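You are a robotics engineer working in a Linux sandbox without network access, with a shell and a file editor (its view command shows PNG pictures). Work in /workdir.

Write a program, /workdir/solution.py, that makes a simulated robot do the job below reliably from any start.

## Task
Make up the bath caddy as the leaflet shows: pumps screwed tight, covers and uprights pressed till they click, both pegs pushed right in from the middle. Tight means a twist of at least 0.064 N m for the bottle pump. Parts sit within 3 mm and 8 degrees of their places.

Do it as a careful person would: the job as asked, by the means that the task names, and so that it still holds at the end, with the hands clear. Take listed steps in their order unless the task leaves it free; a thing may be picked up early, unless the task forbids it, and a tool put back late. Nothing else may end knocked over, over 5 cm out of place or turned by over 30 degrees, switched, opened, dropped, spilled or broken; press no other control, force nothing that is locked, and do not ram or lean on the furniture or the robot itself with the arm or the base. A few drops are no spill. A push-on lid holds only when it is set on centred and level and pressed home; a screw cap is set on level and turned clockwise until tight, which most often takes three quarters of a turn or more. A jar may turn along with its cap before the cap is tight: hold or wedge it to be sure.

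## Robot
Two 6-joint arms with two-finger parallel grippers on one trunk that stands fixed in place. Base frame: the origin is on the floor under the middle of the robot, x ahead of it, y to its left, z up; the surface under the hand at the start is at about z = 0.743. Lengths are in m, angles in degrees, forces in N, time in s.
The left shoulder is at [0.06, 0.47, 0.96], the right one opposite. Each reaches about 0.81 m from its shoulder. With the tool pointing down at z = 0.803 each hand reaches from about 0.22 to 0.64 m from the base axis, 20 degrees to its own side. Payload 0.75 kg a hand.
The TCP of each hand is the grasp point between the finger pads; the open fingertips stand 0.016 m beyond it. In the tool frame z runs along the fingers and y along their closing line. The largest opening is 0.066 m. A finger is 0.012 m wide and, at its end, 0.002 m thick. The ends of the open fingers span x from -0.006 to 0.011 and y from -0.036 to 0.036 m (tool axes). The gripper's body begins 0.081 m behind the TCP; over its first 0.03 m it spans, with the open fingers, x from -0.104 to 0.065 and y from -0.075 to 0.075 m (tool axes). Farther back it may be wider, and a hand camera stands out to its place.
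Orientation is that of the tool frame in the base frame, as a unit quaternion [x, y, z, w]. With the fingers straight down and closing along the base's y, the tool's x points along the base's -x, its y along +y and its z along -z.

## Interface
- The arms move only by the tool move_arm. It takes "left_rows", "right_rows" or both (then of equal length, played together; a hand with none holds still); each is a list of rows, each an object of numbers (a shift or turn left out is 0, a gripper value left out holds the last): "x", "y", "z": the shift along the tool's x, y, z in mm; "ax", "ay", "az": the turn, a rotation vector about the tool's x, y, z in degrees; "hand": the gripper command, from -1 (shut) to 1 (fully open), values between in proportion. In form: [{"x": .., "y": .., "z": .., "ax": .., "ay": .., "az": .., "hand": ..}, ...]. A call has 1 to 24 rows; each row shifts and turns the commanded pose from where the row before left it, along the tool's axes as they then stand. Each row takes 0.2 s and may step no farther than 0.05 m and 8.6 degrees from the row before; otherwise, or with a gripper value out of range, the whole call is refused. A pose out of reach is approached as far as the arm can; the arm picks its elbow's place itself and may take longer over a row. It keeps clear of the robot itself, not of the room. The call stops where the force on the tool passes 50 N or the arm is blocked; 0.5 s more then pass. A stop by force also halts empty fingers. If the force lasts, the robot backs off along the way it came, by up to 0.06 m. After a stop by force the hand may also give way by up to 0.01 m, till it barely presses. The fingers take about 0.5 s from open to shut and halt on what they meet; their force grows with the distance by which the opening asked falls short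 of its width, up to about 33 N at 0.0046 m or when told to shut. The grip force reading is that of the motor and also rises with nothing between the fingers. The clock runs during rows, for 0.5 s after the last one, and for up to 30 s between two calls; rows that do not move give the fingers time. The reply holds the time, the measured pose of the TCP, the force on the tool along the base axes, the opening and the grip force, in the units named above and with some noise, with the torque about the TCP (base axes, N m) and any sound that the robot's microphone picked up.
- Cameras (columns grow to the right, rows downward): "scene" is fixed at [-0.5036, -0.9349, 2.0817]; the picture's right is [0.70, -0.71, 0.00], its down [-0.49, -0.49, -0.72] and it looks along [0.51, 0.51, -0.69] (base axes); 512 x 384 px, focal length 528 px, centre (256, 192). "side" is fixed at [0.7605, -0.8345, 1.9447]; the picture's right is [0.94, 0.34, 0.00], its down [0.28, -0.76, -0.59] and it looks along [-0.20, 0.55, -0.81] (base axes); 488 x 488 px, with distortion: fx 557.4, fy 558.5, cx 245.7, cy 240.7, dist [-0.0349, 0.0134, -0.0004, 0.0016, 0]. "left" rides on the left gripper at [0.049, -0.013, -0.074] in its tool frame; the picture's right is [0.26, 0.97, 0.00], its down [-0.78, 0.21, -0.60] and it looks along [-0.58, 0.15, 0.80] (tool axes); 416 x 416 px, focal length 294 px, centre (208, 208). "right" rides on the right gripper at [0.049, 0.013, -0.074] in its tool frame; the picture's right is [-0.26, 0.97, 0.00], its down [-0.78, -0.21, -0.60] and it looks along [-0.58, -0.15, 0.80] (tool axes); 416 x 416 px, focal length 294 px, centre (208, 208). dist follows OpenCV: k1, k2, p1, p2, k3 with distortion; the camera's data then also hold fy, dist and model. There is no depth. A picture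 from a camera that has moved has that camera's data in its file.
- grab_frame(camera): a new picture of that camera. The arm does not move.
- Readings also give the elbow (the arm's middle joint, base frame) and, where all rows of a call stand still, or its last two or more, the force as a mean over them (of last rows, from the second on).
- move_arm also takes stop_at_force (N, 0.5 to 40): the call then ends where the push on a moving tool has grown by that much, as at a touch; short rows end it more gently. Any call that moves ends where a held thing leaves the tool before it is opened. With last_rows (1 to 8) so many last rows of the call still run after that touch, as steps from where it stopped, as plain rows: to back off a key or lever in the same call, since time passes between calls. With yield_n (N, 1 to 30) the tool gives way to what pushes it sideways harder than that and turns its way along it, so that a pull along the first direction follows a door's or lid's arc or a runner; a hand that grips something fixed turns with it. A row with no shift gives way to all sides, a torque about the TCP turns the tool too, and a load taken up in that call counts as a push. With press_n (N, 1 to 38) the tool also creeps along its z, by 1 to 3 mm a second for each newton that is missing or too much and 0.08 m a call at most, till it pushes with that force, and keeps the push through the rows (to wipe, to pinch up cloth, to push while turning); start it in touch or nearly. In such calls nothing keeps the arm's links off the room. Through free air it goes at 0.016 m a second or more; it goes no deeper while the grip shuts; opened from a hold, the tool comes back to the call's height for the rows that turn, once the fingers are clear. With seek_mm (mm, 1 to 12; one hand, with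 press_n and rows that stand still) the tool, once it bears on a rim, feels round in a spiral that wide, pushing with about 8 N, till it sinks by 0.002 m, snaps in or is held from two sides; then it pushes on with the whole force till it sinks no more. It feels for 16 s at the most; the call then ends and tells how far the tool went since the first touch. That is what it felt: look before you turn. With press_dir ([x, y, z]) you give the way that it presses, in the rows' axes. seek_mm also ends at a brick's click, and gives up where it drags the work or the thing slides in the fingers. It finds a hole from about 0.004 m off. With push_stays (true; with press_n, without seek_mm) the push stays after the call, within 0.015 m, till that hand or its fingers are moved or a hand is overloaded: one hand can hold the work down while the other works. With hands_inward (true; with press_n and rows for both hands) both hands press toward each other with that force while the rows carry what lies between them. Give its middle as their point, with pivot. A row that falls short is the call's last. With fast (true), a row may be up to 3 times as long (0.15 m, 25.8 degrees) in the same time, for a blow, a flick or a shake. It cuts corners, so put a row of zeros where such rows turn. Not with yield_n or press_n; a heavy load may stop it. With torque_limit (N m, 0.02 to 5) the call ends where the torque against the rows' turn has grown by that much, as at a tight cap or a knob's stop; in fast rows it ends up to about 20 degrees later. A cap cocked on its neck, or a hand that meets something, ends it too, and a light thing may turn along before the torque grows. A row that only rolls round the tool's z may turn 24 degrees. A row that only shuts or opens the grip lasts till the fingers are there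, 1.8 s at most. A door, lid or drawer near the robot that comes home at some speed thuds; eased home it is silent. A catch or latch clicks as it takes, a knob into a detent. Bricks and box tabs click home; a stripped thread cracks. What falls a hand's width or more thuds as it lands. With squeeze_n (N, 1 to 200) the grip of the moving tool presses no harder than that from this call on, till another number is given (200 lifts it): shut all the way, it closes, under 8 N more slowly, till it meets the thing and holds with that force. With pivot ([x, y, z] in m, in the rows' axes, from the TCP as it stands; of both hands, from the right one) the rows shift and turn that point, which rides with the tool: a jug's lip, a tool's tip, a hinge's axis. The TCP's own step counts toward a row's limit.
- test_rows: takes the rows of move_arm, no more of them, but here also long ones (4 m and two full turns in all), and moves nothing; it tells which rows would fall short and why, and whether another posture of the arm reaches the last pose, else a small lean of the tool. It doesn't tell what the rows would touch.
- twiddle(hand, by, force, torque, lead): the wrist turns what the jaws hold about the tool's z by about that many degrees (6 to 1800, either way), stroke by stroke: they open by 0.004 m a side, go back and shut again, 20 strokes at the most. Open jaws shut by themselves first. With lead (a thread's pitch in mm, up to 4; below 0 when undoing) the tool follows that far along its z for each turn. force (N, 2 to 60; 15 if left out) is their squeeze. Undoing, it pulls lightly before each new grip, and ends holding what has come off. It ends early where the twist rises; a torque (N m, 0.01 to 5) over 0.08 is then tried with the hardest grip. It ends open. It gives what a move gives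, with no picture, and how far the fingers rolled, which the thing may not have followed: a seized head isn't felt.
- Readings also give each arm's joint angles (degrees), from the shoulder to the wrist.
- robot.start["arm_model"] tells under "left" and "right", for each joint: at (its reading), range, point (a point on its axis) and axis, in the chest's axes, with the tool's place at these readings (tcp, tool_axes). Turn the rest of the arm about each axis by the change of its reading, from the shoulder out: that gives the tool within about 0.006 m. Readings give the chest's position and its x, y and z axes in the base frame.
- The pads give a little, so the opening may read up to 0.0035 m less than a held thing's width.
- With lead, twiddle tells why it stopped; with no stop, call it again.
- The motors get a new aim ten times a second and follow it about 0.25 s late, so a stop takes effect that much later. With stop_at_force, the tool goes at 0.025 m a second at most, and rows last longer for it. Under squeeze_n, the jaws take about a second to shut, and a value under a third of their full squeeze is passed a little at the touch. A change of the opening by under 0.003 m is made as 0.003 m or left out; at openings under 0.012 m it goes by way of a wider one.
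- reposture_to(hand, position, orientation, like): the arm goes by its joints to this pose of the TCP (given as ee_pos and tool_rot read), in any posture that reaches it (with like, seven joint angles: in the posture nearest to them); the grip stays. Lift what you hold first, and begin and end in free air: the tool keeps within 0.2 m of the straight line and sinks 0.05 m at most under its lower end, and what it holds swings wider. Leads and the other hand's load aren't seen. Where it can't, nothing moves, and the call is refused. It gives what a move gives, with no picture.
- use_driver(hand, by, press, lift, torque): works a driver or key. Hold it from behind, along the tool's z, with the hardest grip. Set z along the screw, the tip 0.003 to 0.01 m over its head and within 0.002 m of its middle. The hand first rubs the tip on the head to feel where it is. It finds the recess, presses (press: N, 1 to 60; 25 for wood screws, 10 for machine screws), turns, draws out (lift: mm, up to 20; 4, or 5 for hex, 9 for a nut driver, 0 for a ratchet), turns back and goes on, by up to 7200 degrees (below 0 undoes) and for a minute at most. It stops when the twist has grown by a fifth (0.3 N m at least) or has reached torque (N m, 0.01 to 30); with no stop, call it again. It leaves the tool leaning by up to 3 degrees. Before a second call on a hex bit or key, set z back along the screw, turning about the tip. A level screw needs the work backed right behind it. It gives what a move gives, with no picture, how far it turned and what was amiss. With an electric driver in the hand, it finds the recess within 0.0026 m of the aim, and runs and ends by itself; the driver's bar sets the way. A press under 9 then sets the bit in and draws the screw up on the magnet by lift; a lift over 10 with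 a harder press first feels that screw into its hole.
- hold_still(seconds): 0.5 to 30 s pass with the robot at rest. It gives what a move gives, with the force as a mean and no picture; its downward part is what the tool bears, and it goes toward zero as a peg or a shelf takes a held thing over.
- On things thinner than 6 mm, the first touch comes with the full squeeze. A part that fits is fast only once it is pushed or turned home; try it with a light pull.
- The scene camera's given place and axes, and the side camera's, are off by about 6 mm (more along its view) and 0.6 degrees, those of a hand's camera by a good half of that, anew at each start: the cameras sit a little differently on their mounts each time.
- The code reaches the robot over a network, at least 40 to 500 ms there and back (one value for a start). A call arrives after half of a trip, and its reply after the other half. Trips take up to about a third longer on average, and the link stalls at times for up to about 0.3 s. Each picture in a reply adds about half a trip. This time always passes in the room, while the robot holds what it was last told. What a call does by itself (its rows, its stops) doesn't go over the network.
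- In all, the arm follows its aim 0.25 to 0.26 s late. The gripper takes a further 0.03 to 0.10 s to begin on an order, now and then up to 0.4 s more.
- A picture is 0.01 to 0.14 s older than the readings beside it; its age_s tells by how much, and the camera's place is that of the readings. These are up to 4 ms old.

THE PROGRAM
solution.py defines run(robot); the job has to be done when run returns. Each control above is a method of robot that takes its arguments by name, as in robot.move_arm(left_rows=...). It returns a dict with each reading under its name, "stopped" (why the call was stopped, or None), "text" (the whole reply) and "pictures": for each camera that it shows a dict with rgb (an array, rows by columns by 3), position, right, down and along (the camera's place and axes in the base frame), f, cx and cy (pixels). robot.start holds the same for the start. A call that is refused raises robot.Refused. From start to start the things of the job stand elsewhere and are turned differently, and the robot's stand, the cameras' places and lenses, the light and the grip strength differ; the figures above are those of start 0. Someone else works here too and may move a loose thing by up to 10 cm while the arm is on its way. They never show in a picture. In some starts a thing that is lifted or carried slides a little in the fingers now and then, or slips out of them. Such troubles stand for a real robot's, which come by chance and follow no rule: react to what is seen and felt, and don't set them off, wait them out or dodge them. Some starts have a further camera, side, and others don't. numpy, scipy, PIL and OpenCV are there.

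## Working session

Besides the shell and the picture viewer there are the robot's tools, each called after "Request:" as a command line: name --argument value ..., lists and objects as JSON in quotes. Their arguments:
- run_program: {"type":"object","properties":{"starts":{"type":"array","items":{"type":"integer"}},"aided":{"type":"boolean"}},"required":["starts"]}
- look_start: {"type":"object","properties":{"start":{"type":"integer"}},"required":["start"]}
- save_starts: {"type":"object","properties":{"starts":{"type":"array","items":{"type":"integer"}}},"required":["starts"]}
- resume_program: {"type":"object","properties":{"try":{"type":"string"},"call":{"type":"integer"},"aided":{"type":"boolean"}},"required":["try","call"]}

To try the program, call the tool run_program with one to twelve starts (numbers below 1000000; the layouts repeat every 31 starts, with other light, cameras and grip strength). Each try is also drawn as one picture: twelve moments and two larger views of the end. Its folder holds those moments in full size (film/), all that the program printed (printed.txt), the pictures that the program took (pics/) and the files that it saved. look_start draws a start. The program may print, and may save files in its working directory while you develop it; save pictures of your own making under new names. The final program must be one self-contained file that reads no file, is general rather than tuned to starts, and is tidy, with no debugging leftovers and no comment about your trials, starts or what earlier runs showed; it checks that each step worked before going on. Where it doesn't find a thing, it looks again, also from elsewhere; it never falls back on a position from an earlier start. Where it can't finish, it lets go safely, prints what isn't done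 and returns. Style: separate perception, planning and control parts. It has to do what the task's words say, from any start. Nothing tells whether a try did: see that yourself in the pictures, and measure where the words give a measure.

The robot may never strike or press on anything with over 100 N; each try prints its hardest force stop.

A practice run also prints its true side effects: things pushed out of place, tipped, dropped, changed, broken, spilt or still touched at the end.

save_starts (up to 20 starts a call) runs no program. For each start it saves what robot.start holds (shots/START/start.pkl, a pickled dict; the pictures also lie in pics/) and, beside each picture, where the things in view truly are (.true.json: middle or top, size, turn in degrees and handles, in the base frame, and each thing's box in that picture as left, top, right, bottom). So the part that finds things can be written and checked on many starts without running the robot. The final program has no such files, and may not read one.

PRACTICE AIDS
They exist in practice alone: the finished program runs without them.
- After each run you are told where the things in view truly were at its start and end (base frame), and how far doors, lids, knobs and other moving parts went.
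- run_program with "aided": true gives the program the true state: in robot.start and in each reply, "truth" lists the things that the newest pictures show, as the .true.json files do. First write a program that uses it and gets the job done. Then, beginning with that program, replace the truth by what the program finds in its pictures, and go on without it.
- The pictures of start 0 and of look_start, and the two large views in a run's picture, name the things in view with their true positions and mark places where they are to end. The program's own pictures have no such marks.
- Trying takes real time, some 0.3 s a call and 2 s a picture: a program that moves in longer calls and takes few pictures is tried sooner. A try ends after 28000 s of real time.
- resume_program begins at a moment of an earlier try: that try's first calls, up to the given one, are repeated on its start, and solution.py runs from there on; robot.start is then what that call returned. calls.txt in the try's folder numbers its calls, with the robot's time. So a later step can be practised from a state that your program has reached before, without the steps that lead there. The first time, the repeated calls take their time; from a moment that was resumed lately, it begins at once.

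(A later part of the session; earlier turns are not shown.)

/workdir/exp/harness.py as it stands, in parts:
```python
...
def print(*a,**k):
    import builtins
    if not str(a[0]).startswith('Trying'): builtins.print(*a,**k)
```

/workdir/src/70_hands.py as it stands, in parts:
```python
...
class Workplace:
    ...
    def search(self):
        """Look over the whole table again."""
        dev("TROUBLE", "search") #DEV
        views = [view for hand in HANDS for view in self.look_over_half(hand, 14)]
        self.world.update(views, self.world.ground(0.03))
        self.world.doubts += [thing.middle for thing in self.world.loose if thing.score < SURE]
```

```bash
cd /workdir && cat src/35_parts.py
```

```text
# ======================================================================================================
# The kit, drawn in millimetres at its nominal size; each part's z points up as it sits in the caddy
# ======================================================================================================

@dataclass(eq=False)
class Rest:
    """A way in which a thing can lie or stand."""
    attitude: np.ndarray = field(default_factory=shift)
    period: float = 360     # it looks the same again after this turn about the vertical; 0 if it is round
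    lift: float = 0         # height of its lowest point over the table
    hidden: float = 0       # height up to which a rack may hide it
    firm: bool = True       # whether a flat face fixes its height and tilt


@dataclass(eq=False)
class Pinch:
    """A place where the fingers can take a thing."""
    point: tuple
    axis: str               # the thing's axis along which the fingers close
    width: float
    cost: float = 0.0
    spin: float = 0.0       # turn of that axis about the thing's z
    sunk: bool = False      # whether the fingers reach it through pockets


@dataclass(eq=False)
class Kind:
    """A sort of thing: how it looks, how it can lie and how it is held."""
    name: str
    shape: Shape
    colours: tuple
    period: float           # it is the same again after this turn about its z; 0 if it is round
    rests: tuple
    pinches: tuple = ()
    squeeze: float = 200


@dataclass(eq=False)
class Thing:
    kind: Kind
    pose: np.ndarray
    rest: Rest = None
    score: float = 0.0      # how well the pictures last bore it out
    place: "Place" = None   # where it sits, once it is part of the caddy

    @property
    def shape(self):
        return self.kind.shape

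    @property
    def middle(self):
        return carry(self.pose, self.shape.middle)

    @property
    def corners(self):
        return carry(self.pose, self.shape.corners)

    def distance(self, points):
        return self.shape.distance(carry(inverse(self.pose), points))


def alike(kind, pose):
    """The poses in which a thing fills the same space in the same way."""
    return pose @ turn("z", np.arange(0, 360, kind.period or 15))


def solid(name, *solids, pose=np.eye(4)):
    """A thing that is known by its outline alone."""
    return Thing(Kind(name, Shape(solids, pitch=500), (), 360, ()), pose)


RACK_COLOURS = ("wood", "brown", "orange", "yellow")
LOOKS = {"yellow": ("yellow", "wood", "orange"), "orange": ("orange", "yellow")}     # what a colour may pass for


def base_kind():
    rims = [rim(0, 0, 49.8, 9.5, 26)]
    for s in (-1, 1):
        rims += [rim(108 * s, 0, 13, 27, 26), rim(0, 38 * s, 51.8, 29.7, 26)]
        rims += [rim(62 * s, 38 * t, 43.8, 43.8, 26) for t in (-1, 1)]
    shape = Shape([block(256.3, 140.3, (0, 28))], rims, 6)
    return Kind("base", shape, ("wood",), 360, (Rest(period=180),), (Pinch((0, 0, 19), "y", 46.3, sunk=True),))


def pump_rack_kind():
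    holes = [rim(x, 0, 9.5, 9.5, 66) for _, x in SLOTS["pump rack"]]
    shape = Shape([block(250.5, 36.2, (0, 66))], holes, 6)
    return Kind("pump rack", shape, RACK_COLOURS, 180, (Rest(period=180),))


def token_rack_kind():
    slots = [rim(-85, 0, 14.5, 28.4, 25.5), rim(-20, 0, 14.5, 28.4, 25.5), rim(65, 0, 52, 12.4, 25.5)]
    shape = Shape([block(230.3, 52.2, (0, 25.7))], slots, 6)
    return Kind("token rack", shape, RACK_COLOURS, 360, (Rest(),))


def token_kind():
    shape = Shape([np.vstack([block(48, 8, (0, 58)), block(2, 8, (58, 69.7))])], pitch=3)
    rests = (Rest(period=180, lift=4, hidden=28, firm=False), Rest(turn("x", 90)))
    pinches = (Pinch((0, 0, 52), "y", 8), Pinch((0, 0, 44), "x", 48, 1.0), Pinch((0, 5, 44), "x", 48, 1.6))
    return Kind("token", shape, ("orange", "yellow", "brown", "red", "wood"), 180, rests, pinches)


def soap_kind(colour):
    rests = (Rest(period=180), Rest(turn("x", 90), 180), Rest(turn("y", 90), 180))
    pinches = (Pinch((0, 0, 44), "y", 28), *(Pinch((x, 0, 49), "y", 28, 2) for x in (-16, 16)),
               Pinch((0, 0, 44), "x", 49.8, 0.4), *(Pinch((0, y, 51), "x", 49.8, 2.4) for y in (-6, 6)))
    shape = Shape([block(49.8, 28, (0, 59.4))])
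    return Kind(f"{colour} soap", shape, LOOKS.get(colour, (colour,)), 180, rests, pinches, 18)


def bottle_kind(colour):
    shape = Shape([block(41, 41, (0, 65.7)), drum(31.5, 65.7, 73.7), drum(18.4, 73.7, 87.8)], [circle(12.2, 87.8)])
    pinches = (Pinch((0, 0, 52), "y", 42), Pinch((0, 0, 60), "y", 42, 0.5),
               *(Pinch((0, 0, 85.7), "y", 18.4, 2.0, spin) for spin in range(0, 90, 15)))
    rests = (Rest(period=90), Rest(turn("x", 90)))
    return Kind(f"{colour} bottle", shape, LOOKS.get(colour, (colour,)), 90, rests, pinches, 18)


def pump_kind():
    shape = Shape([drum(4.2, 0, 59), drum(26.4, 59, 76.2), drum(8.2, 76.2, 83), drum(16, 83, 97.2)], pitch=3)
    rests = (Rest(period=0, lift=6.5, hidden=66, firm=False), Rest(turn("y", 91), firm=False),
             Rest(turn("y", 104), firm=False))
    pinches = (Pinch((0, 0, 68.5), "y", 26), Pinch((0, 0, 72), "y", 26, 0.4),
               *(Pinch((0, 0, z), "y", 4.2, 4.5 - z / 20) for z in (8, 25, 42)), Pinch((16.5, 0, 67.6), "z", 17.2, 4))
    return Kind("pump", shape, ("white",), 0, rests, pinches, 18)


def cover_kind():
    rests = (Rest(period=0), Rest(turn("y", 90), 180))
    pinches = (*(Pinch((0, 0, z), "y", 38.2, cost) for z, cost in ((36, 0), (24, 0.4), (11, 1.5))),
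               Pinch((14, 0, 25.2), "z", 50.4, 6))
    return Kind("cover", Shape([drum(38.6, 0, 50.4)]), ("white",), 0, rests, pinches, 7)


def upright_kind():
    hole = [np.c_[np.full(4, 5.8 * s), rim(0, 163.6, 9.5, 9.3, 0)[::s, :2]] for s in (-1, 1)]
    shape = Shape([block(11.7, 26.1, (0, 22)), block(15.8, 34.2, (22, 147)), block(11.6, 24.2, (147, 176.5))], hole, 3)
    rests = (Rest(turn("y", 90)), Rest(period=180, hidden=28, firm=False), Rest(turn("x", 90)))
    pinches = (*(Pinch((0, 0, z), "y", 34, abs(z - 110) / 50) for z in (35, 62, 90, 115, 137)),
               *(Pinch((0, 0, z), "x", 16, (130 - z) / 50) for z in (35, 65, 100, 130)),
               Pinch((0, 0, 10), "y", 26, 3), Pinch((0, 0, 165), "y", 24, 2))
    return Kind("upright", shape, ("wood",), 180, rests, pinches)


def handle_kind():
    slots = [rim(108 * s, 0, 13.4, 25.2, 11.8) for s in (-1, 1)]
    pinches = tuple(Pinch((x, 0, 6.5), "y", 38, abs(x) / 30) for x in (0, -25, 25))
    return Kind("handle", Shape([block(260, 38, (0, 11.8))], slots, 5), ("brown",), 180, (Rest(period=180),), pinches)


def peg_kind():
    shank = np.vstack([block((0, 18.3), 8.1, (0, 8)), block((18.3, 24.9), 4.1, (0, 4))])
    shape = Shape([block((-21.8, 0), 13.9, (0, 16.2)), shank], pitch=2)
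    rests = (Rest(), Rest(turn("x", 90)), Rest(turn("x", -90)), Rest(turn("x", 180)))
    pinches = (Pinch((-14, 0, 11), "y", 14), Pinch((-12, 0, 8), "z", 16.2))
    return Kind("peg", shape, ("red", "pink"), 360, rests, pinches)


SLOTS = {"pump rack": [("pump", 65.2 * i) for i in (-1.5, -0.5, 0.5, 1.5)],
         "token rack": [("upright", -85), ("upright", -20), ("token", 65)]}
KINDS = {kind.name: kind for kind in (
    base_kind(), pump_rack_kind(), token_rack_kind(), handle_kind(),
    *map(bottle_kind, ("yellow", "green", "pink", "blue")), *map(soap_kind, ("black", "orange")),
    upright_kind(), token_kind(), peg_kind(), cover_kind(), pump_kind())}
COUNT = {"upright": 2, "peg": 2, "pump": 4, "cover": 4}


@dataclass(eq=False)
class Place:
    """Where the leaflet puts a part: x runs along the base to the right, y to its back."""
    part: str
    position: tuple
    gates: tuple            # heights over the landing at which the part has to enter something on its way down
    host: str = "base"      # what it goes into or onto
    fastening: str = ""
    spin: float = 0
    proud: float = 0        # how much higher it lands than it sits once it is screwed or pressed home
    short: float = 0        # how far back along its own x it lands, to be slid home from there

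    def __str__(self):
        x, y, _ = np.sign(self.position).astype(int)
        return " ".join(filter(None, [("", "back", "front")[y], ("", "right", "left")[x], self.part]))

    @property
    def slack(self):
        """How far, along its own axes, the part may be short of its seat for its fastening to take it home."""
        return np.array([-20, 0, 0] if self.short else [0, 0, 6.5 * bool(self.fastening)]) * MM

    def seat(self, scale):
        return shift(*np.array(self.position) * MM * scale) @ turn("z", self.spin)

    def rise(self, scale):
        """From how high over its landing the part comes straight down."""
        return (max(self.gates, default=18) * scale + 18) * MM


BOTTLE_POCKETS = {"blue": (-62, 38), "pink": (62, 38), "green": (-62, -38), "yellow": (62, -38)}
LEAFLET = (
    [Place("token", (0, 0, 6.3), (22,))],
    [Place("black soap", (0, -38, 6.3), (22,)), Place("orange soap", (0, 38, 6.3), (22,))],
    [Place(f"{colour} bottle", (*pocket, 6.3), (22,)) for colour, pocket in BOTTLE_POCKETS.items()],
    [Place("pump", (*pocket, 21), (67, 8), "bottle", "screw", proud=6) for pocket in BOTTLE_POCKETS.values()],
    [Place("cover", (*pocket, 74.2), (43, 22), "bottle", "press", proud=0.8) for pocket in BOTTLE_POCKETS.values()],
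    [Place("upright", (108 * s, 0, 6), (21,), "base", "press", proud=1) for s in (-1, 1)],
    [Place("handle", (0, 0, 153), (30,), "upright")],
    [Place("peg", (102.2 * s, 0, 164.8), (), "upright", "squeeze", spin=90 - 90 * s, short=31) for s in (-1, 1)],
)


def finger_solids(opening):
    """The two fingers in the tool frame (mm), for an opening in metres."""
    sections = [block(x, y, (z, z)) for x, y, z in (
        ((-1.5, 8.5), (0, 1.2), 16.6), ((-17, 16.5), (3.5, 19.5), -24), ((-26, 29), (5.5, 26), -44),
        ((-29, 29), (5.5, 26), -56), ((-22, 22), (5.5, 26), -73))]
    pieces = [np.vstack(pair) + [0, opening / MM / 2, 0] for pair in zip(sections, sections[1:])]
    return [piece * [1, s, 1] for piece in pieces for s in (-1, 1)]
```

```bash
cd /workdir && cat src/40_views.py src/44_detect.py
```

```text
# ======================================================================================================
# Perception: pictures, and fitting models to their edges
# ======================================================================================================

# Tints: log red over green and log blue over green, against grey; and log brightness, against the mat.
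# The mat's own tints are against its colour.
TINTS = {
    "mat": [(-0.03, 0.01, 0), (0.01, -0.02, -0.38), (-0.01, 0, -0.8)],
    "white": [(0.05, -0.03, 0.73), (0.01, -0.01, 0.37), (0.06, -0.1, -0.29)],
    "black": [(0.04, -0.01, -0.42), (-0.01, 0.03, -0.97)],
    "wood": [(0.18, -0.3, 0.64), (0.17, -0.49, 0.21), (0.15, -0.33, -0.38)],
    "brown": [(0.26, -0.18, -0.16), (0.17, -0.08, -0.97)],
    "orange": [(0.43, -0.49, 0.27), (0.49, -1.08, -0.03), (0.47, -0.51, -0.29)],
    "red": [(0.69, -0.27, -0.08), (0.87, -0.26, -0.65)],
    "yellow": [(0.26, -1.0, 0), (0.22, -1.68, -0.21)],
    "green": [(-0.2, -0.39, -0.31)],
    "pink": [(0.39, 0.07, 0.21)],
    "blue": [(-0.13, 0.35, -0.23), (-0.34, 0.55, -0.67)],
}
LABELS = ["unseen", *TINTS]
TINT_WEIGHT = np.float32([1.0, 0.86, 0.15])


def log_colour(rgb):
    return np.log(rgb.astype(np.float32) + 12) @ np.float32([[1, -1, 0], [0, -1, 1], [1 / 3] * 3]).T


def sample(image, pixels, method=cv2.INTER_LINEAR):
    """The image's values at an array of (column, row) places."""
    flat = pixels.reshape(len(pixels), -1, 2).astype(np.float32)
    return cv2.remap(image, flat, None, method).reshape(pixels.shape[:-1] + image.shape[2:])


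class View:
    """One picture of a hand's camera, with the camera's place."""

    def __init__(self, picture, hand, motors, opening):
        self.image = cv2.GaussianBlur(np.asarray(picture["rgb"], np.uint8), (0, 0), 0.6)
        self.focal, self.centre = picture["f"], np.array([picture["cx"], picture["cy"]]) - 0.5
        self.hand, self.motors, self.opening = hand, motors, opening
        self.labels = None

    def locate(self, calibration):
        """Place the camera by its arm's calibration, and note how far each pixel is from the fingers."""
        free = np.zeros(self.image.shape[:2], np.uint8)
        free[1:-1, 1:-1] = 1
        self.place(calibration.mount)
        for corners in finger_solids(self.opening):
            cv2.fillConvexPoly(free, cv2.convexHull(self.project(corners * MM).round().astype(np.int32)), 0)
        self.room = np.clip(cv2.distanceTransform(free, cv2.DIST_L2, 3) - 3, 0, 255).astype(np.uint8)
        return self.place(calibration.tool(self.motors) @ calibration.mount)

    def place(self, camera):
        self.camera, self.to_camera, self.eye = camera, inverse(camera), camera[:3, 3]
        return self

    def project(self, points):
        local = carry(self.to_camera, points)
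        return local[..., :2] / np.maximum(local[..., 2:], 0.004) * self.focal + self.centre

    def room_at(self, points):
        return sample(self.room, self.project(points), cv2.INTER_NEAREST)

    def label(self, mat, grey):
        """Name each pixel's colour, given how the mat and a grey look in this camera."""
        tint = log_colour(self.image) - np.float32(mat)
        on_mat = (np.abs(tint[..., :2]).max(-1) < 0.04) & (self.room > 0)
        if on_mat.mean() > 0.05:
            tint[..., 2] -= np.clip(np.percentile(tint[on_mat, 2], 60), -0.35, 0.35)
        centres = TINT_WEIGHT * np.float32([(grey - mat) * [1, 1, 0] * (name != "mat") + centre
                                            for name, tints in TINTS.items() for centre in tints])
        owners = np.uint8([LABELS.index(name) for name, tints in TINTS.items() for _ in tints])
        nearness = (tint * TINT_WEIGHT).reshape(-1, 3) @ centres.T - 0.5 * np.sum(centres ** 2, 1)
        self.labels = owners[nearness.argmax(1)].reshape(self.room.shape) * (self.room > 0)
        return self


def reference_colours(views, table):
    """The colours of the bluish mat and of the grey fingers in one camera's pictures of the table."""
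    ground = np.array([(x, y, table) for x in np.arange(0.35, 0.75, 0.02) for y in np.arange(-0.5, 0.5, 0.02)])
    colours = np.vstack([log_colour(sample(view.image, view.project(ground)))[view.room_at(ground) > 0]
                         for view in views])
    blueness = colours[:, 1] - colours[:, 0]
    mat = np.median(colours[np.abs(blueness - np.percentile(blueness, 70)) < 0.08], 0)
    return mat, np.median(np.vstack([log_colour(view.image[view.room == 0][::20]) for view in views]), 0)


def unhidden(points, eye, things):
    """Which of the points can be seen from the eye past the things."""
    seen = np.ones(len(points), bool)
    if not len(points):
        return seen
    points = points + unit(eye - points) * 3.5 * MM
    middle = points.mean(0)
    spread = np.linalg.norm(points - middle, axis=1).max()
    for thing in things:
        offset, sight = thing.middle - middle, unit(eye - middle)
        if np.linalg.norm(offset - sight * max(offset @ sight, 0)) < spread + thing.shape.radius:
            to_thing = inverse(thing.pose)
            seen[seen] = ~thing.shape.hides(carry(to_thing, points[seen]), carry(to_thing, eye))
    return seen


class Edges:
    """The edges that a view shows within some pixels of where a thing's model puts them."""

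    def __init__(self, view, thing, others, reach):
        self.view, self.thing = view, thing
        index, outline = thing.shape.edges_facing(carry(inverse(thing.pose), view.eye))
        points = carry(thing.pose, thing.shape.points[index])
        seen = view.room_at(points) > min(reach, 3)
        seen[seen] = unhidden(points[seen], view.eye, [thing] + [other for other in others if other is not thing])
        self.index, self.outline = index[seen], outline[seen]
        self.count = len(self.index)
        if self.count:
            self._search(points[seen], reach)

    def _search(self, points, reach):
        pixels = self.view.project(points)
        tangents = self.thing.shape.tangents[self.index] @ self.thing.pose[:3, :3].T
        along = unit(self.view.project(points + tangents * MM) - pixels)
        self.across = along[:, ::-1] * [1, -1]
        steps = np.arange(-reach - 1, reach + 1.01, 0.5)
        line = pixels[:, None] + self.across[:, None] * steps[:, None]
        before, on, after = (sample(self.view.image, line + along[:, None] * k).astype(np.float32) for k in (-1, 0, 1))
        profile = (before + on + after) / 3
        slope = np.linalg.norm(profile[:, 2:] - profile[:, :-2], axis=2)
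        skew = np.linalg.norm(after - before, axis=2)[:, 2:-2] / 2
        left, centre, right = slope[:, :-2], slope[:, 1:-1], slope[:, 2:]
        peaks = centre * ((centre >= left) & (centre >= right) & (centre > 1.5 * skew))
        best = np.arange(self.count), (peaks / (1 + (steps[2:-2] / reach) ** 2)).argmax(1)
        fine = 0.25 * (left - right)[best] / np.minimum((left - 2 * centre + right)[best], -1e-6)
        self.pixels = pixels + self.across * (steps[2:-2][best[1]] + np.clip(fine, -0.3, 0.3))[:, None]
        self.weight = np.clip((peaks[best] - 3) / 7, 0, 1)

    def linearised(self):
        """The model's points, the gradients of their pixel positions across the edges, and the misses."""
        view = self.view
        points = carry(self.thing.pose, self.thing.shape.points[self.index])
        local = carry(view.to_camera, points)
        pixels = local[:, :2] / local[:, 2:] * view.focal
        pulls = np.c_[self.across * view.focal, -np.sum(self.across * pixels, 1)] / local[:, 2:]
        return points, pulls @ view.camera[:3, :3].T, np.sum((self.pixels - view.centre - pixels) * self.across, 1)

    def hits(self):
        """For each point, how surely the picture has an edge within a pixel or half a millimetre of it."""
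        _, pulls, miss = self.linearised()
        return self.weight * (np.abs(miss) < np.maximum(1.0, 0.6 * MM * np.linalg.norm(pulls, axis=1)))


def find_edges(views, things, others, reach):
    found = (Edges(view, thing, others, reach) for view in views for thing in things)
    return [edges for edges in found if edges.count > 3]


def edge_support(found):
    """The share of the modelled edges that the pictures bear out; outlines count most."""
    if not found:
        return 0.0
    importance = np.concatenate([np.where(edges.outline, 1.0, 0.4) for edges in found])
    return float(np.concatenate([edges.hits() for edges in found]) @ importance / (importance.sum() + 5))


def robust_step(system, miss, weight, tolerance, spread, so_far):
    """One Gauss-Newton step that discounts outliers; spread is the prior's, so_far the way already gone."""
    step = np.zeros(system.shape[1])
    for slack in (3, 1.5, 1, 1):
        trust = weight / (1 + ((miss - system @ step) / (tolerance * slack)) ** 2)
        normal = system.T @ (system * trust[:, None]) + np.diag(spread ** -2.0)
        step = np.linalg.solve(normal, system.T @ (trust * miss) - so_far / spread ** 2)
    return step


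def leeway(across=10.0, up=0.001, tilt=0.001, spin=15.0):
    """Prior spread of a pose: millimetres across and up, degrees of tilt and of spin."""
    return np.r_[np.array([across, across, up]) * MM, np.radians([tilt, tilt, spin])]


def move_together(things, motion):
    """Move things as one body; a round thing alone is not spun about its axis, since no picture shows that."""
    for thing in things:
        pose = screw(unscrew(motion @ thing.pose))
        if len(things) == 1 and not thing.kind.period:
            pose[:3, :3] = (swing(thing.pose[:3, 2], pose[:3, 2]) @ thing.pose)[:3, :3]
        thing.pose = pose


def fit_things(things, views, others, spread, reaches=(5, 3, 2), frame=None):
    """Move the things, as one body, onto the edges in the views; returns the edges' support.

    The spread holds along and about the axes of the frame, by default an upright one in the first thing's middle.
    """
    frame = shift(*things[0].middle) if frame is None else frame
    so_far, found = np.zeros(6), []
    for reach in reaches:
        found = find_edges(views, things, [*things, *others], reach)
        if not found:
            break
        points, pulls, miss = map(np.concatenate, zip(*(edges.linearised() for edges in found)))
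        blur = np.hypot(0.9, 0.4 * MM * np.linalg.norm(pulls, axis=1))
        points, pulls = carry(inverse(frame), points), pulls @ frame[:3, :3] / blur[:, None]
        weight = np.concatenate([edges.weight for edges in found])
        step = robust_step(np.c_[pulls, np.cross(points, pulls)], miss / blur, weight, reach / 4, spread, so_far)
        so_far += step
        move_together(things, frame @ screw(step) @ inverse(frame))
    return edge_support(found)


def best_fit(things, views, others, spread, frame, jolts, handicap, enough=1.0):
    """Fit things from one jolted start after another until the support is enough, and keep the best fit."""
    start, best = things[0].pose, (-1.0, 0.0, None)
    for jolt in jolts:
        move_together(things, frame @ screw(jolt) @ inverse(frame) @ start @ inverse(things[0].pose))
        support = fit_things(things, views, others, spread, (9, 5, 3, 2), frame)
        best = max(best, (support - handicap * jolt.any(), support, things[0].pose), key=lambda trial: trial[0])
        if best[1] >= enough:
            break
    move_together(things, best[2] @ inverse(things[0].pose))
    return best[1]


def track(things, views, others, spread, scatter, enough, frame=None):
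    """Fit things where they are thought to be and, while the support is not enough, from places scattered round."""
    frame = shift(*things[0].middle) if frame is None else frame
    jolts = np.random.default_rng(0).normal(size=(24, 6)) * scatter * np.linspace(0, 1, 24)[:, None] ** 0.3
    return best_fit(things, views, others, spread, frame, jolts, 0.08, enough)


def fit_lengthwise(thing, views, others, spread, handicap=0.015):
    """Fit a thing; if it is long and lies level, also from places along its length, since its sides match anywhere."""
    extent = np.ptp(thing.shape.corners, axis=0)
    along = thing.pose[:3, extent.argmax()]
    slender = extent.max() > 3 * np.median(extent) and abs(along[2]) < 0.4
    jolts = np.outer((0, 8, -8, 16, -16, 24, -24, 34, -34) if slender else 0, np.r_[along[:2] * MM, np.zeros(4)])
    return best_fit([thing], views, others, spread, shift(*thing.middle), jolts, handicap)


def best_views(thing, views, count):
    """The views that show most of a thing, from close by and from different sides."""
    points = carry(thing.pose, thing.shape.points[::max(1, len(thing.shape.points) // 30)])
    sights = np.array([view.eye for view in views]) - thing.middle
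    merit = np.array([np.mean(view.room_at(points) > 1) for view in views]) / np.linalg.norm(sights, axis=1)
    chosen = []
    while len(chosen) < count and merit.max() > 0:
        chosen.append(merit.argmax())
        merit *= np.clip(angle_between(sights, sights[chosen[-1]]) / 25, 0.3, 1)
        merit[chosen[-1]] = 0
    return [views[i] for i in chosen]
# ======================================================================================================
# Perception: finding things
# ======================================================================================================

WORK_AREA = np.array([[0.18, -0.72], [0.92, 0.72]])
CELL = 2.5 * MM
LEVELS = np.array([5, 12, 21, 33, 46, 58, 74, 92])


class ColourGrid:
    """For cells on levels over the table, how many views show each colour there."""

    def __init__(self, views, table, known, area=WORK_AREA):
        self.views, self.table, self.corner = views, table, area[0]
        self.screens = [carry(thing.pose, corners) for thing in known for corners in thing.shape.solids]
        self.size = tuple(int(n) for n in (area[1] - area[0]) / CELL)
        self._counts = {}

    def counts(self, height):
        if height not in self._counts:
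            counts = np.zeros((len(LABELS), self.size[0] * self.size[1]), np.uint8)
            for view in self.views:
                flat = flatten(view, view.labels, self.corner, self.size, CELL, self.table + height, cv2.INTER_NEAREST)
                self._blank_hidden(flat, view.eye, self.table + height)
                cells = np.flatnonzero(flat)
                counts[flat.flat[cells], cells] += 1
            self._counts[height] = counts.reshape(len(LABELS), *self.size[::-1])
        return self._counts[height]

    def _blank_hidden(self, flat, eye, z):
        for corners in self.screens:
            if corners[:, 2].max() > z:
                stretch = (eye[2] - z) / np.maximum(eye[2] - np.maximum(corners[:, 2:], z), 0.04)
                shadow = (eye[:2] + (corners[:, :2] - eye[:2]) * stretch - self.corner) / CELL
                cv2.fillConvexPoly(flat, cv2.convexHull(shadow.round().astype(np.int32)), 0)

    def share(self, colours, height):
        counts = self.counts(height)
        matching = counts[[LABELS.index(colour) for colour in colours]].sum(0, dtype=np.float32)
        return matching / (counts.sum(0, dtype=np.float32) + 0.7)

    def filled(self, colours, height):
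        """How likely each cell lies inside something of these colours: no view sees the mat through it."""
        return self.share(colours, height) * np.clip(1 - 2.5 * self.share(["mat"], height), 0, 1)


def find_mat(grid):
    """The mat, as a tall block that has everything on the table inside it."""
    mask = cv2.morphologyEx(np.uint8(grid.share(["mat"], 0.0) > 0.6), cv2.MORPH_OPEN, np.ones((7, 7)))
    patches, _ = ndimage.label(cv2.dilate(mask, np.ones((9, 9))))
    patches *= mask
    sizes = np.bincount(patches.ravel())
    cells = np.argwhere((sizes[patches] > sizes[1:].max() / 4) & (patches > 0))[:, ::-1]
    centre, size, yaw = cv2.minAreaRect(np.float32(cells * CELL + grid.corner))
    return solid("mat", block(*np.array(size) / MM, 2000), pose=shift(*centre, grid.table) @ turn("z", yaw))


def find_leaflet(grid):
    """The leaflet on its stand: its white foot meets the mat along a line, and no mat shows behind that."""
    mat = grid.share(["mat"], 9 * MM)
    paper = 2 * grid.share(["white"], 9 * MM) - grid.share(TINTS, 9 * MM)
    paper[:, :int((0.55 - grid.corner[0]) / CELL)] = 0
    cells = (np.stack(np.meshgrid(np.arange(101), np.arange(221), 0), -1)[:, :, 0] - [50, 110, 0]) * CELL
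    best, leaflet = 0.35, []
    for yaw, width in itertools.product(range(-18, 19), np.arange(0.37, 0.475, 0.01)):
        back, along, _ = np.moveaxis(carry(turn("z", -yaw), cells), -1, 0)
        behind = (back > 0) & (back < 0.11) & (np.abs(along) < width / 2)
        foot = np.where(behind, 1, -1) * (np.abs(back) < 0.02) * (np.abs(along) < 0.26)
        scores = sum(cv2.matchTemplate(layer, np.float32(pattern / np.abs(pattern).sum()), cv2.TM_CCORR)
                     for layer, pattern in ((paper, foot), (-mat, behind)))
        _, score, _, corner = cv2.minMaxLoc(scores)
        if score > best:
            best, pose = score, shift(*(np.add(corner, (50, 110)) * CELL + grid.corner), grid.table) @ turn("z", yaw)
            board = np.vstack([block((front, 200), width / MM + 15, (z, z + 1)) for front, z in ((-3, 0), (165, 329))])
            leaflet = [(board, pose)]
    find_leaflet.best = best #DEV
    return [solid("leaflet", board, pose=pose) for board, pose in leaflet]


def resting_pose(kind, rest, scale):
    """The pose of a thing that rests with its middle over the origin."""
    corners = carry(rest.attitude, kind.shape.corners)
    return shift(*-corners.mean(0)[:2], rest.lift * MM * scale - corners[:, 2].min()) @ rest.attitude


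@functools.cache
def stencil(kind, rest, scale):
    """Points inside and just around a resting thing on a few levels, with weights that sum to zero."""
    to_thing = inverse(resting_pose(kind, rest, scale))
    rng = np.random.default_rng(0)
    corners = carry(inverse(to_thing), kind.shape.corners)
    spots = rng.uniform(corners.min(0)[:2] - 0.012, corners.max(0)[:2] + 0.012, (4000, 2))
    heights = [h * MM * scale for h in LEVELS if h > rest.hidden and h * MM * scale < corners[:, 2].max()]
    gaps = np.array([kind.shape.distance(carry(to_thing, np.c_[spots, np.full(len(spots), h)])) for h in heights])
    beside = np.minimum.accumulate(gaps[::-1])[::-1]
    used = np.unique(np.linspace(0, len(heights) - 1, 3).round().astype(int))
    rows = []
    for sign, zone in ((1, gaps[used] < 0), (-1, (beside[used] > 0.002) & (beside[used] < 0.01))):
        level, spot = rng.permutation(np.argwhere(zone))[:90].T
        rows.append(np.c_[spots[spot], level, np.full(len(spot), sign / len(spot))])
    return [heights[i] for i in used], np.vstack(rows)


def propose(world, grid, kind, rest, floor, taken, count):
    """The likeliest places of a thing that rests in a given way, by its colours in the grid."""
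    heights, points = stencil(kind, rest, world.scale)
    filled = np.array([grid.filled(kind.colours, floor + height) for height in heights])
    for layer, height in zip(filled, heights):
        j, i = np.nonzero(layer > 0.1)
        cells = np.c_[np.c_[i, j] * CELL + grid.corner, np.full(len(i), grid.table + floor + height)]
        at_hand = (world.mat.distance(cells) < 0) & (reach_to(cells) < 0.83)
        layer[j, i] *= at_hand & (distance_to(taken, cells, 0.002) > 0.001)
    stride = 2 if kind.shape.radius > 0.08 else 1
    seeds = np.argwhere(cv2.blur(filled.max(0), (5, 5))[::stride, ::stride] > 0.25) * stride
    if not len(seeds):
        return []
    pad = int(np.linalg.norm(points[:, :2], axis=1).max() / CELL) + 2
    filled = np.pad(filled, ((0, 0), (pad, pad), (pad, pad)))
    strides = np.array(filled.strides) // filled.itemsize
    yaws = np.linspace(0, rest.period, max(1, round(rest.period * pad / 200)), endpoint=False)
    scores = np.zeros((len(yaws), len(seeds)), np.float32)
    for row, yaw in zip(scores, yaws):
        spots = (points[:, :2] @ turn("z", yaw)[:2, :2].T / CELL).round()
        offsets = np.c_[points[:, 2], spots[:, ::-1] + pad].astype(int) @ strides
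        row[:] = filled.ravel()[(seeds @ strides[1:])[:, None] + offsets] @ points[:, 3].astype(np.float32)
    proposals = []
    while len(proposals) < count and scores.max() > 0.12:
        y, s = np.unravel_index(scores.argmax(), scores.shape)
        place = shift(*seeds[s, ::-1] * CELL + grid.corner, grid.table + floor) @ turn("z", yaws[y])
        proposals.append((scores[y, s], Thing(kind, place @ resting_pose(kind, rest, world.scale), rest)))
        alike = np.abs(wrap(yaws - yaws[y], rest.period or 360)) < 20
        apart = np.linalg.norm(seeds - seeds[s], axis=1) * CELL
        scores[np.ix_(alike, apart < max(0.012, 0.15 * pad * CELL))] = 0
        scores[:, apart < 0.06] *= 0.88
    return proposals


def racked(world, kind):
    """The things of a kind that the racks' slots could hold, whichever way round the racks are."""
    return [Thing(kind, rack.pose @ shift(x * MM * world.scale) @ resting_pose(kind, rest, world.scale), rest)
            for rack in world.fixtures
            for x in {x * s for name, x in SLOTS.get(rack.kind.name, ()) for s in (-1, 1) if name == kind.name}
            for rest in kind.rests if rest.hidden]


def distance_to(things, points, limit):
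    """Each point's distance from the nearest of the things, or the limit if that is less."""
    flat = points.reshape(-1, 3)
    gaps, columns = np.full(len(flat), float(limit)), np.ascontiguousarray(flat.T)
    least, most = columns.min(1, initial=np.inf), columns.max(1, initial=-np.inf)
    for thing in things:
        corners = thing.corners
        low, high = corners.min(0) - limit, corners.max(0) + limit
        if np.all((low < most) & (high > least)):
            near = np.flatnonzero(columns[2] < high[2])
            for axis in (1, 0):
                values = columns[axis, near]
                near = near[(values > low[axis]) & (values < high[axis])]
            for chunk in np.split(near, np.arange(5000, len(near), 5000)) if len(near) else ():
                gaps[chunk] = np.minimum(gaps[chunk], thing.distance(flat[chunk]))
    return gaps.reshape(points.shape[:-1])


def colour_support(thing, views, others):
    """The shares of a thing's pictured body that show its own colours, and that show the mat."""
    core = carry(thing.pose, thing.shape.core)
    labels = np.concatenate([sample(view.labels, view.project(core), cv2.INTER_NEAREST)
                             * unhidden(core, view.eye, others) for view in views])
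    shares = np.bincount(labels, minlength=len(LABELS)) / max(np.count_nonzero(labels), 1)
    return sum(shares[LABELS.index(colour)] for colour in thing.kind.colours), shares[LABELS.index("mat")]


def confirm(thing, views, others):
    """Fit a thing to the views, and score from 0 to 1 how well they bear it out."""
    views = best_views(thing, views, 7)
    thing.score = 0.0
    if not views:
        return 0.0
    spread = leeway() if thing.rest.firm else leeway(10, 1, 4)
    before, edges = 0.25, fit_things([thing], views, others, spread, (7, 4, 2))
    while edges > before + 0.03:
        before, edges = edges, fit_things([thing], views, others, spread, (4, 3, 2))
    if edges > 0.4:
        edges = fit_lengthwise(thing, views, others, spread)
    own, mat = colour_support(thing, views, others)
    thing.score = edges * min(1.0, 0.3 + own / 0.6) * max(0.0, 1 - mat)
    return thing.score


def streakiness(cover, views, others):
    """How uneven the shades are across a cover's bottom end: its open end shows the streaks inside."""
    radius, outward = cover.shape.corners[:, 0].max(), -cover.pose[:3, 2]
    disc = carry(cover.pose, np.vstack([circle(0.52 * radius * ring, 0, 6 * ring) for ring in (1, 2, 3)]))
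    spreads, weights = [0.108], [1.0]
    for view in views:
        sight = view.eye - cover.pose[:3, 3]
        if unit(sight) @ outward > 0.25 and view.room_at(disc).min() > 1 and unhidden(disc, view.eye, others).all():
            spreads.append(log_colour(sample(view.image, view.project(disc)))[:, 2].std())
            weights.append((sight @ outward / (sight @ sight)) ** 2)
    return np.average(spreads, weights=weights)


def end_for_end(thing):
    """The pose of a thing turned over within its own outline."""
    return thing.pose @ about(thing.shape.middle, turn("x", 180))


def better_way_round(thing, views, others):
    """The thing, or the same turned end for end if the views bear that out better."""
    if thing.kind.name == "cover" and thing.rest.period:
        turned = Thing(thing.kind, end_for_end(thing), thing.rest, thing.score)
        return max(thing, turned, key=lambda cover: streakiness(cover, views, others))
    turned = Thing(thing.kind, about(thing.middle, turn("z", 180)) @ thing.pose, thing.rest)
    return turned if thing.rest.period == 360 and confirm(turned, views, others) > thing.score else thing


def overlaps(thing, others):
    return np.mean(distance_to(others, carry(thing.pose, thing.shape.core), 0.0) < -MM) > 0.3


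def detect(world, grid, kind, count, others, floors, hints):
    """Up to count things of a kind in the grid's views, apart from the others; the hints are tried first."""
    proposals = [proposal for floor in floors for rest in kind.rests
                 for proposal in propose(world, grid, kind, rest, floor, others, 20 + 5 * count)]
    proposals = hints + racked(world, kind) + [thing for _, thing in sorted(proposals, key=lambda pair: -pair[0])]
    rivals = [other for other in others
              if other is not world.base and kind.name not in dict(SLOTS.get(other.kind.name, ()))]
    tried, found = [], []
    while proposals and len(tried) < 25 + 15 * count and sum(thing.score > 0.6 for thing in found) < count:
        for thing in proposals[:4 + 5 * count]:
            confirm(thing, grid.views, others)
            tried.append(thing)
        del proposals[:4 + 5 * count]
        found = []
        for thing in sorted(tried, key=lambda thing: -thing.score):
            if thing.score > 0.3 and len(found) < count and not overlaps(thing, rivals + found):
                found.append(thing)
    world.runner_up = max([t.score for t in tried if not overlaps(t, found)], default=0) #DEV
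    return [better_way_round(thing, grid.views, others) for thing in found]
```

```bash
cd /workdir && grep -h -E " (bottom|inspect)" runs/047_start59/log.txt | head -20; echo; cat tools/brief; head -5 runs/047_start59/log.txt
```

```text
172 343s bottom [-0.4 -0.7 -0.7 -0.2 0.1 -0.1]
177 349s inspect 0.74 [0.8 0.7] [-0.6 0.2 -0.4]
194 378s bottom [0.9 0.7 13.5 0.2 -0.1 -0]
199 384s inspect 0.30 [2 1] [1.3 -0.8 0.8]
205 393s inspect more 0.38 [7 1.1] [2.3 -1.1 -6.6]
241 458s bottom [-0.3 -1.2 -4.3 -0.3 0 -0.2]
246 463s inspect 0.58 [1.7 2.9] [-0.2 1.3 0.7]
275 526s bottom [-0.3 -0.5 -0.1 -0.2 -0 0.1]
280 532s inspect 0.88 [1.3 0.8] [0 0.2 -1.3]
310 596s bottom [0.8 -0.4 0.6 -0 -0.1 0]
315 602s inspect 0.85 [2 1.1] [2.2 1 1.1]
341 657s bottom [-0.3 0.9 -0.7 0.1 0 0.2]
346 662s inspect False [0 0] [0 0 0]
352 677s inspect more 0.80 [0.7 1.6] [-0.4 0.7 0.6]
397 775s bottom [-0.3 -0 0.5 -0.3 -0 0.1]
402 780s inspect 0.85 [1.1 0.8] [1.3 -0.5 0.8]
495 952s bottom [-0 -0.9 0.3 -0.1 0 -0.2]
500 957s inspect False [0 0] [0 0 0]
507 970s inspect more 0.86 [0.7 1.6] [0 0.3 0.5]
530 1019s bottom [-0.5 -0.8 -2.1 -0.1 -0.1 -0.3]

#!/bin/bash
# brief RUN : only troubles with the MOVE and header before them
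awk '/=====/{h=$0;hp=0;next} /MOVE/{m=$0;mp=0;next} /TROUBLE|>>|Trace|Error|stuck|Not done|not done/{ if ($0 ~ /torque grew|heard: snap/) next; if(!hp){print h;hp=1}; if(!mp&&m!=""){print m;mp=1}; print}' /workdir/runs/$1/log.txt | cut -c1-130 | head -${2:-40}
114 206s ===== survey cpu 57 real 297
114 206s bas92 lea0 pum93 tok95 han88 gre72 pin77 blu67 bla62 ora83 upr83 upr83 tok68 peg81 peg77 cov93 cov95 cov82 cov80 pum87 pum85 pum84 pum84 k 1.03 lack ['yellow bottle']
114 206s MOVE orange soap left 0 final cost 0.07 1.25 at [319.3 5.6 777.4] tilt 0.00 q [-61 47 67 -0 66 -48]
118 246s sight orange soap 0.93 [1 0]
121 251s down [-0.3 0.1 0 0 0.1 -0.1] op 53.0 52.9
```

```bash
cd /workdir && cat > exp/bottoms.py <<'E'
import glob,re,sys,collections
import numpy as np
B=collections.defaultdict(list); I=collections.defaultdict(list); M=collections.defaultdict(list)
for f in sorted(glob.glob('runs/04[0-9]_*/log.txt')+glob.glob('runs/03[5-9]_*/log.txt')+glob.glob('runs/05[0-9]_*/log.txt')):
    kind=None
    for l in open(f):
        m=re.search(r'MOVE (.*?) (left|right)',l)
        if m: kind=m.group(1)
        m=re.search(r'^(\d+) \S+ bottom \[(.*?)\]',l)
        if m: B[kind].append((float(m.group(2).split()[2]),f.split('/')[1],m.group(1)))
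        m=re.search(r'^(\d+) \S+ inspect (\d\.\d+)',l)
        if m: I[kind].append((float(m.group(2)),f.split('/')[1],m.group(1)))
        m=re.search(r'^(\d+) \S+ inspect more (\d\.\d+)',l)
        if m: M[kind].append((float(m.group(2)),f.split('/')[1],m.group(1)))
for name,D in (('bottom',B),('inspect',I),('more',M)):
    print(name)
    for k,v in D.items():
        a=np.array([x[0] for x in v]); v=sorted(v)
        print(' ',k,len(a),np.percentile(a,[0,5,25,50,75,95,100]).round(2), v[:2] if name!='bottom' else [x for x in v if x[0]>4 or x[0]<-3.3][:8])
E
python exp/bottoms.py | cut -c1-330
```

```text
bottom
  token 53 [-1.9  -1.3  -1.   -0.6  -0.3   0.34 16.2 ] [(6.3, '040_start48', '169'), (16.2, '036_start25', '210')]
  black soap 52 [-4.3  -2.19 -1.42 -0.7   1.1   2.04 13.5 ] [(-4.3, '047_start59', '241'), (-3.9, '046_start161', '266'), (13.5, '047_start59', '194')]
  orange soap 52 [-3.4  -2.09 -1.5  -0.95 -0.1   5.52 15.  ] [(-3.4, '040_start8', '254'), (7.5, '040_start10', '318'), (7.8, '040_start8', '212'), (15.0, '040_start5', '203')]
  blue bottle 49 [-1.   -0.7  -0.2   0.1   0.5   1.32  3.6 ] []
  pink bottle 49 [-1.6  -0.66 -0.1   0.3   0.7   1.3   1.5 ] []
  green bottle 48 [-1.   -0.46 -0.02  0.3   0.8   1.66  4.2 ] [(4.2, '038_start2', '393')]
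  yellow bottle 48 [-0.7  -0.7  -0.02  0.3   1.    1.46  2.7 ] []
  pump 191 [-3.2 -2.1 -1.2 -0.4  0.4  1.4  3.4] []
  cover 191 [-4.   -1.05 -0.    2.5   4.1   5.    5.4 ] [(-4.0, '037_start37', '816'), (-3.6, '037_start37', '1062'), (4.1, '036_start27', '934'), (4.1, '042_start81', '720'), (4.1, '043_start110', '980'), (4.1, '046_start52', '839'), (4.1, '047_start53', '766'), (4.1, '047_start59', '969')]
  upright 78 [-1.5  -0.84 -0.1   0.15  0.4   1.2   5.7 ] [(5.7, '047_start56', '1143')]
  handle 35 [-0.4  -0.23  0.1   0.2   0.6   0.9   1.7 ] []
inspect
  token 49 [0.58 0.72 0.76 0.8  0.82 0.85 0.89] [(0.58, '036_start25', '215'), (0.64, '047_start91', '207')]
  black soap 48 [0.3  0.6  0.7  0.78 0.84 0.88 0.88] [(0.3, '047_start59', '199'), (0.53, '044_start46', '247')]
  orange soap 47 [0.32 0.74 0.84 0.86 0.88 0.9  0.9 ] [(0.32, '040_start8', '217'), (0.48, '040_start8', '259')]
  blue bottle 45 [0.63 0.7  0.78 0.83 0.86 0.9  0.91] [(0.63, '047_start70', '285'), (0.67, '040_start10', '356')]
  pink bottle 23 [0.78 0.79 0.82 0.87 0.9  0.93 0.93] [(0.78, '044_start130', '345'), (0.79, '042_start81', '252')]
  green bottle 43 [0.63 0.71 0.81 0.83 0.86 0.89 0.92] [(0.63, '043_start64', '350'), (0.65, '036_start25', '387')]
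  yellow bottle 40 [0.75 0.77 0.85 0.87 0.9  0.93 0.93] [(0.75, '036_start25', '415'), (0.75, '047_start70', '382')]
  pump 359 [0.21 0.74 0.81 0.84 0.87 0.9  0.93] [(0.21, '037_start49', '477'), (0.39, '040_start10', '694')]
  cover 341 [0.17 0.58 0.73 0.83 0.87 0.91 0.91] [(0.17, '037_start37', '915'), (0.21, '037_start37', '868')]
  upright 122 [0.52 0.77 0.84 0.88 0.91 0.93 0.95] [(0.52, '040_start5', '910'), (0.59, '044_start111', '916')]
  handle 35 [0.8  0.84 0.86 0.89 0.9  0.91 0.92] [(0.8, '047_start59', '1295'), (0.84, '036_start27', '1055')]
  peg 138 [0.69 0.75 0.8  0.84 0.88 0.9  0.92] [(0.69, '047_start59', '1323'), (0.71, '038_start4', '1229')]
more
  pump 23 [0.72 0.78 0.84 0.87 0.88 0.91 0.91] [(0.72, '036_start24', '618'), (0.78, '036_start27', '534')]
  cover 44 [0.18 0.19 0.85 0.88 0.9  0.92 0.94] [(0.18, '037_start37', '828'), (0.18, '037_start37', '921')]
  upright 28 [0.6  0.76 0.79 0.86 0.88 0.92 0.93] [(0.6, '036_start23', '1067'), (0.76, '038_start4', '1088')]
  token 4 [0.77 0.77 0.78 0.8  0.84 0.87 0.88] [(0.77, '036_start24', '197'), (0.78, '038_start6', '210')]
  blue bottle 4 [0.69 0.69 0.7  0.72 0.76 0.81 0.82] [(0.69, '046_start95', '300'), (0.7, '036_start25', '326')]
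  pink bottle 26 [0.64 0.7  0.78 0.81 0.85 0.87 0.89] [(0.64, '047_start70', '327'), (0.69, '036_start25', '365')]
  yellow bottle 8 [0.8  0.8  0.81 0.83 0.84 0.88 0.89] [(0.8, '036_start27', '378'), (0.8, '042_start40', '336')]
  green bottle 5 [0.75 0.75 0.75 0.8  0.83 0.86 0.87] [(0.75, '040_start6', '358'), (0.75, '040_start9', '359')]
  black soap 6 [0.38 0.46 0.7  0.79 0.83 0.84 0.84] [(0.38, '047_start59', '205'), (0.68, '044_start46', '253')]
  orange soap 7 [0.26 0.3  0.6  0.83 0.9  0.91 0.91] [(0.26, '040_start8', '265'), (0.39, '040_start8', '223')]
```

```bash
cd /workdir && tools/lg 047_start59 177 250 | cut -c1-150
```

```text
177 caddy 0.91 80 [-0.8 -1.1 -0 0 0 -0.6]
177 inspect 0.74 [0.8 0.7] [-0.6 0.2 -0.4]
177 ===== front black soap cpu 66 real 464
178 MOVE black soap right 158 final cost 0.58 1.11 at [631.2 -346.3 777.4] tilt 15.0 q [7 57 48 16 73 94]
180 sight black soap 0.45 [1.5 0.7]
183 down [-1.2 -0.1 -1.6 -0.1 0.3 0.1] op 66.0 66.0
184 shut [-0.3 0.7 -1.6 0.2 0.1 -0] op 50.9 51.5
185 lift [-0.1 -0.4 20.4 0.1 0.1 0.1]
188 load 0.65 [0.4 -0 0.1 -0 -0.5 0.1] op 50.9
191 load 0.73 [-0.4 -0.2 0.6 0 1.5 -0.1] op 50.9
191 caddy 0.94 87 [-0.1 -0.2 -0.5 0.1 -0.2 0.1]
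192 over [-0.2 0.4 0 0.2 0.2 -0.1]
193 gate 22.7 [0.7 0.4 17.6 0.2 -0 0]
194 bottom [0.9 0.7 13.5 0.2 -0.1 -0]
199 caddy 0.76 119 [0.1 0.2 -0 -0 0 0]
199 inspect 0.30 [2 1] [1.3 -0.8 0.8]
205 caddy 0.72 331 [-0.4 0.2 1 0.1 0.2 0.1]
205 inspect more 0.38 [7 1.1] [2.3 -1.1 -6.6]
205 TROUBLE the front black soap does not sit right
205 MOVE black soap right 157 final cost 0.49 0.96 at [374.2 -59.5 777.6] tilt 0.90 q [52 45 71 1 65 28]
207 sight black soap 0.33 [3.1 6.1]
207 TROUBLE things have moved at the black soap
224 MOVE black soap right 262 final cost 3.54 6.07 at [371 -57.9 766.3] tilt 4.71 q [53 47 68 1 70 -151]
226 sight black soap 0.43 [2.1 2.1]
229 down [0.3 0.4 1.1 0.1 -0.2 -0.1] op 65.9 66.0
230 shut [-1.4 -0.2 -1.1 -0.1 0.3 0] op 51.0 51.5
231 lift [-0.5 -0.8 20.5 -0.2 0.1 0]
234 load 0.52 [-0.4 0 0.5 0.1 -2.8 -0.5] op 51.0
236 load 0.59 [-0.5 -0.2 0.8 -0 2.1 0.3] op 51.0
236 caddy 0.80 106 [-0.4 -0 0.2 0.1 0.2 -0]
239 over [0.3 0.5 0.4 -0 -0.1 -0.1]
240 gate 22.7 [-0.5 0.2 11.8 -0.1 0.1 0]
241 bottom [-0.3 -1.2 -4.3 -0.3 0 -0.2]
246 caddy 0.68 107 [-0 0.3 -0.2 -0.1 -0.1 -0.1]
246 inspect 0.58 [1.7 2.9] [-0.2 1.3 0.7]
246 ===== back orange soap cpu 75 real 604
246 MOVE orange soap left 4 final cost 0.42 3.85 at [415.4 262.2 777.4] tilt 30.0 q [-16 26 114 -46 43 -66]
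```

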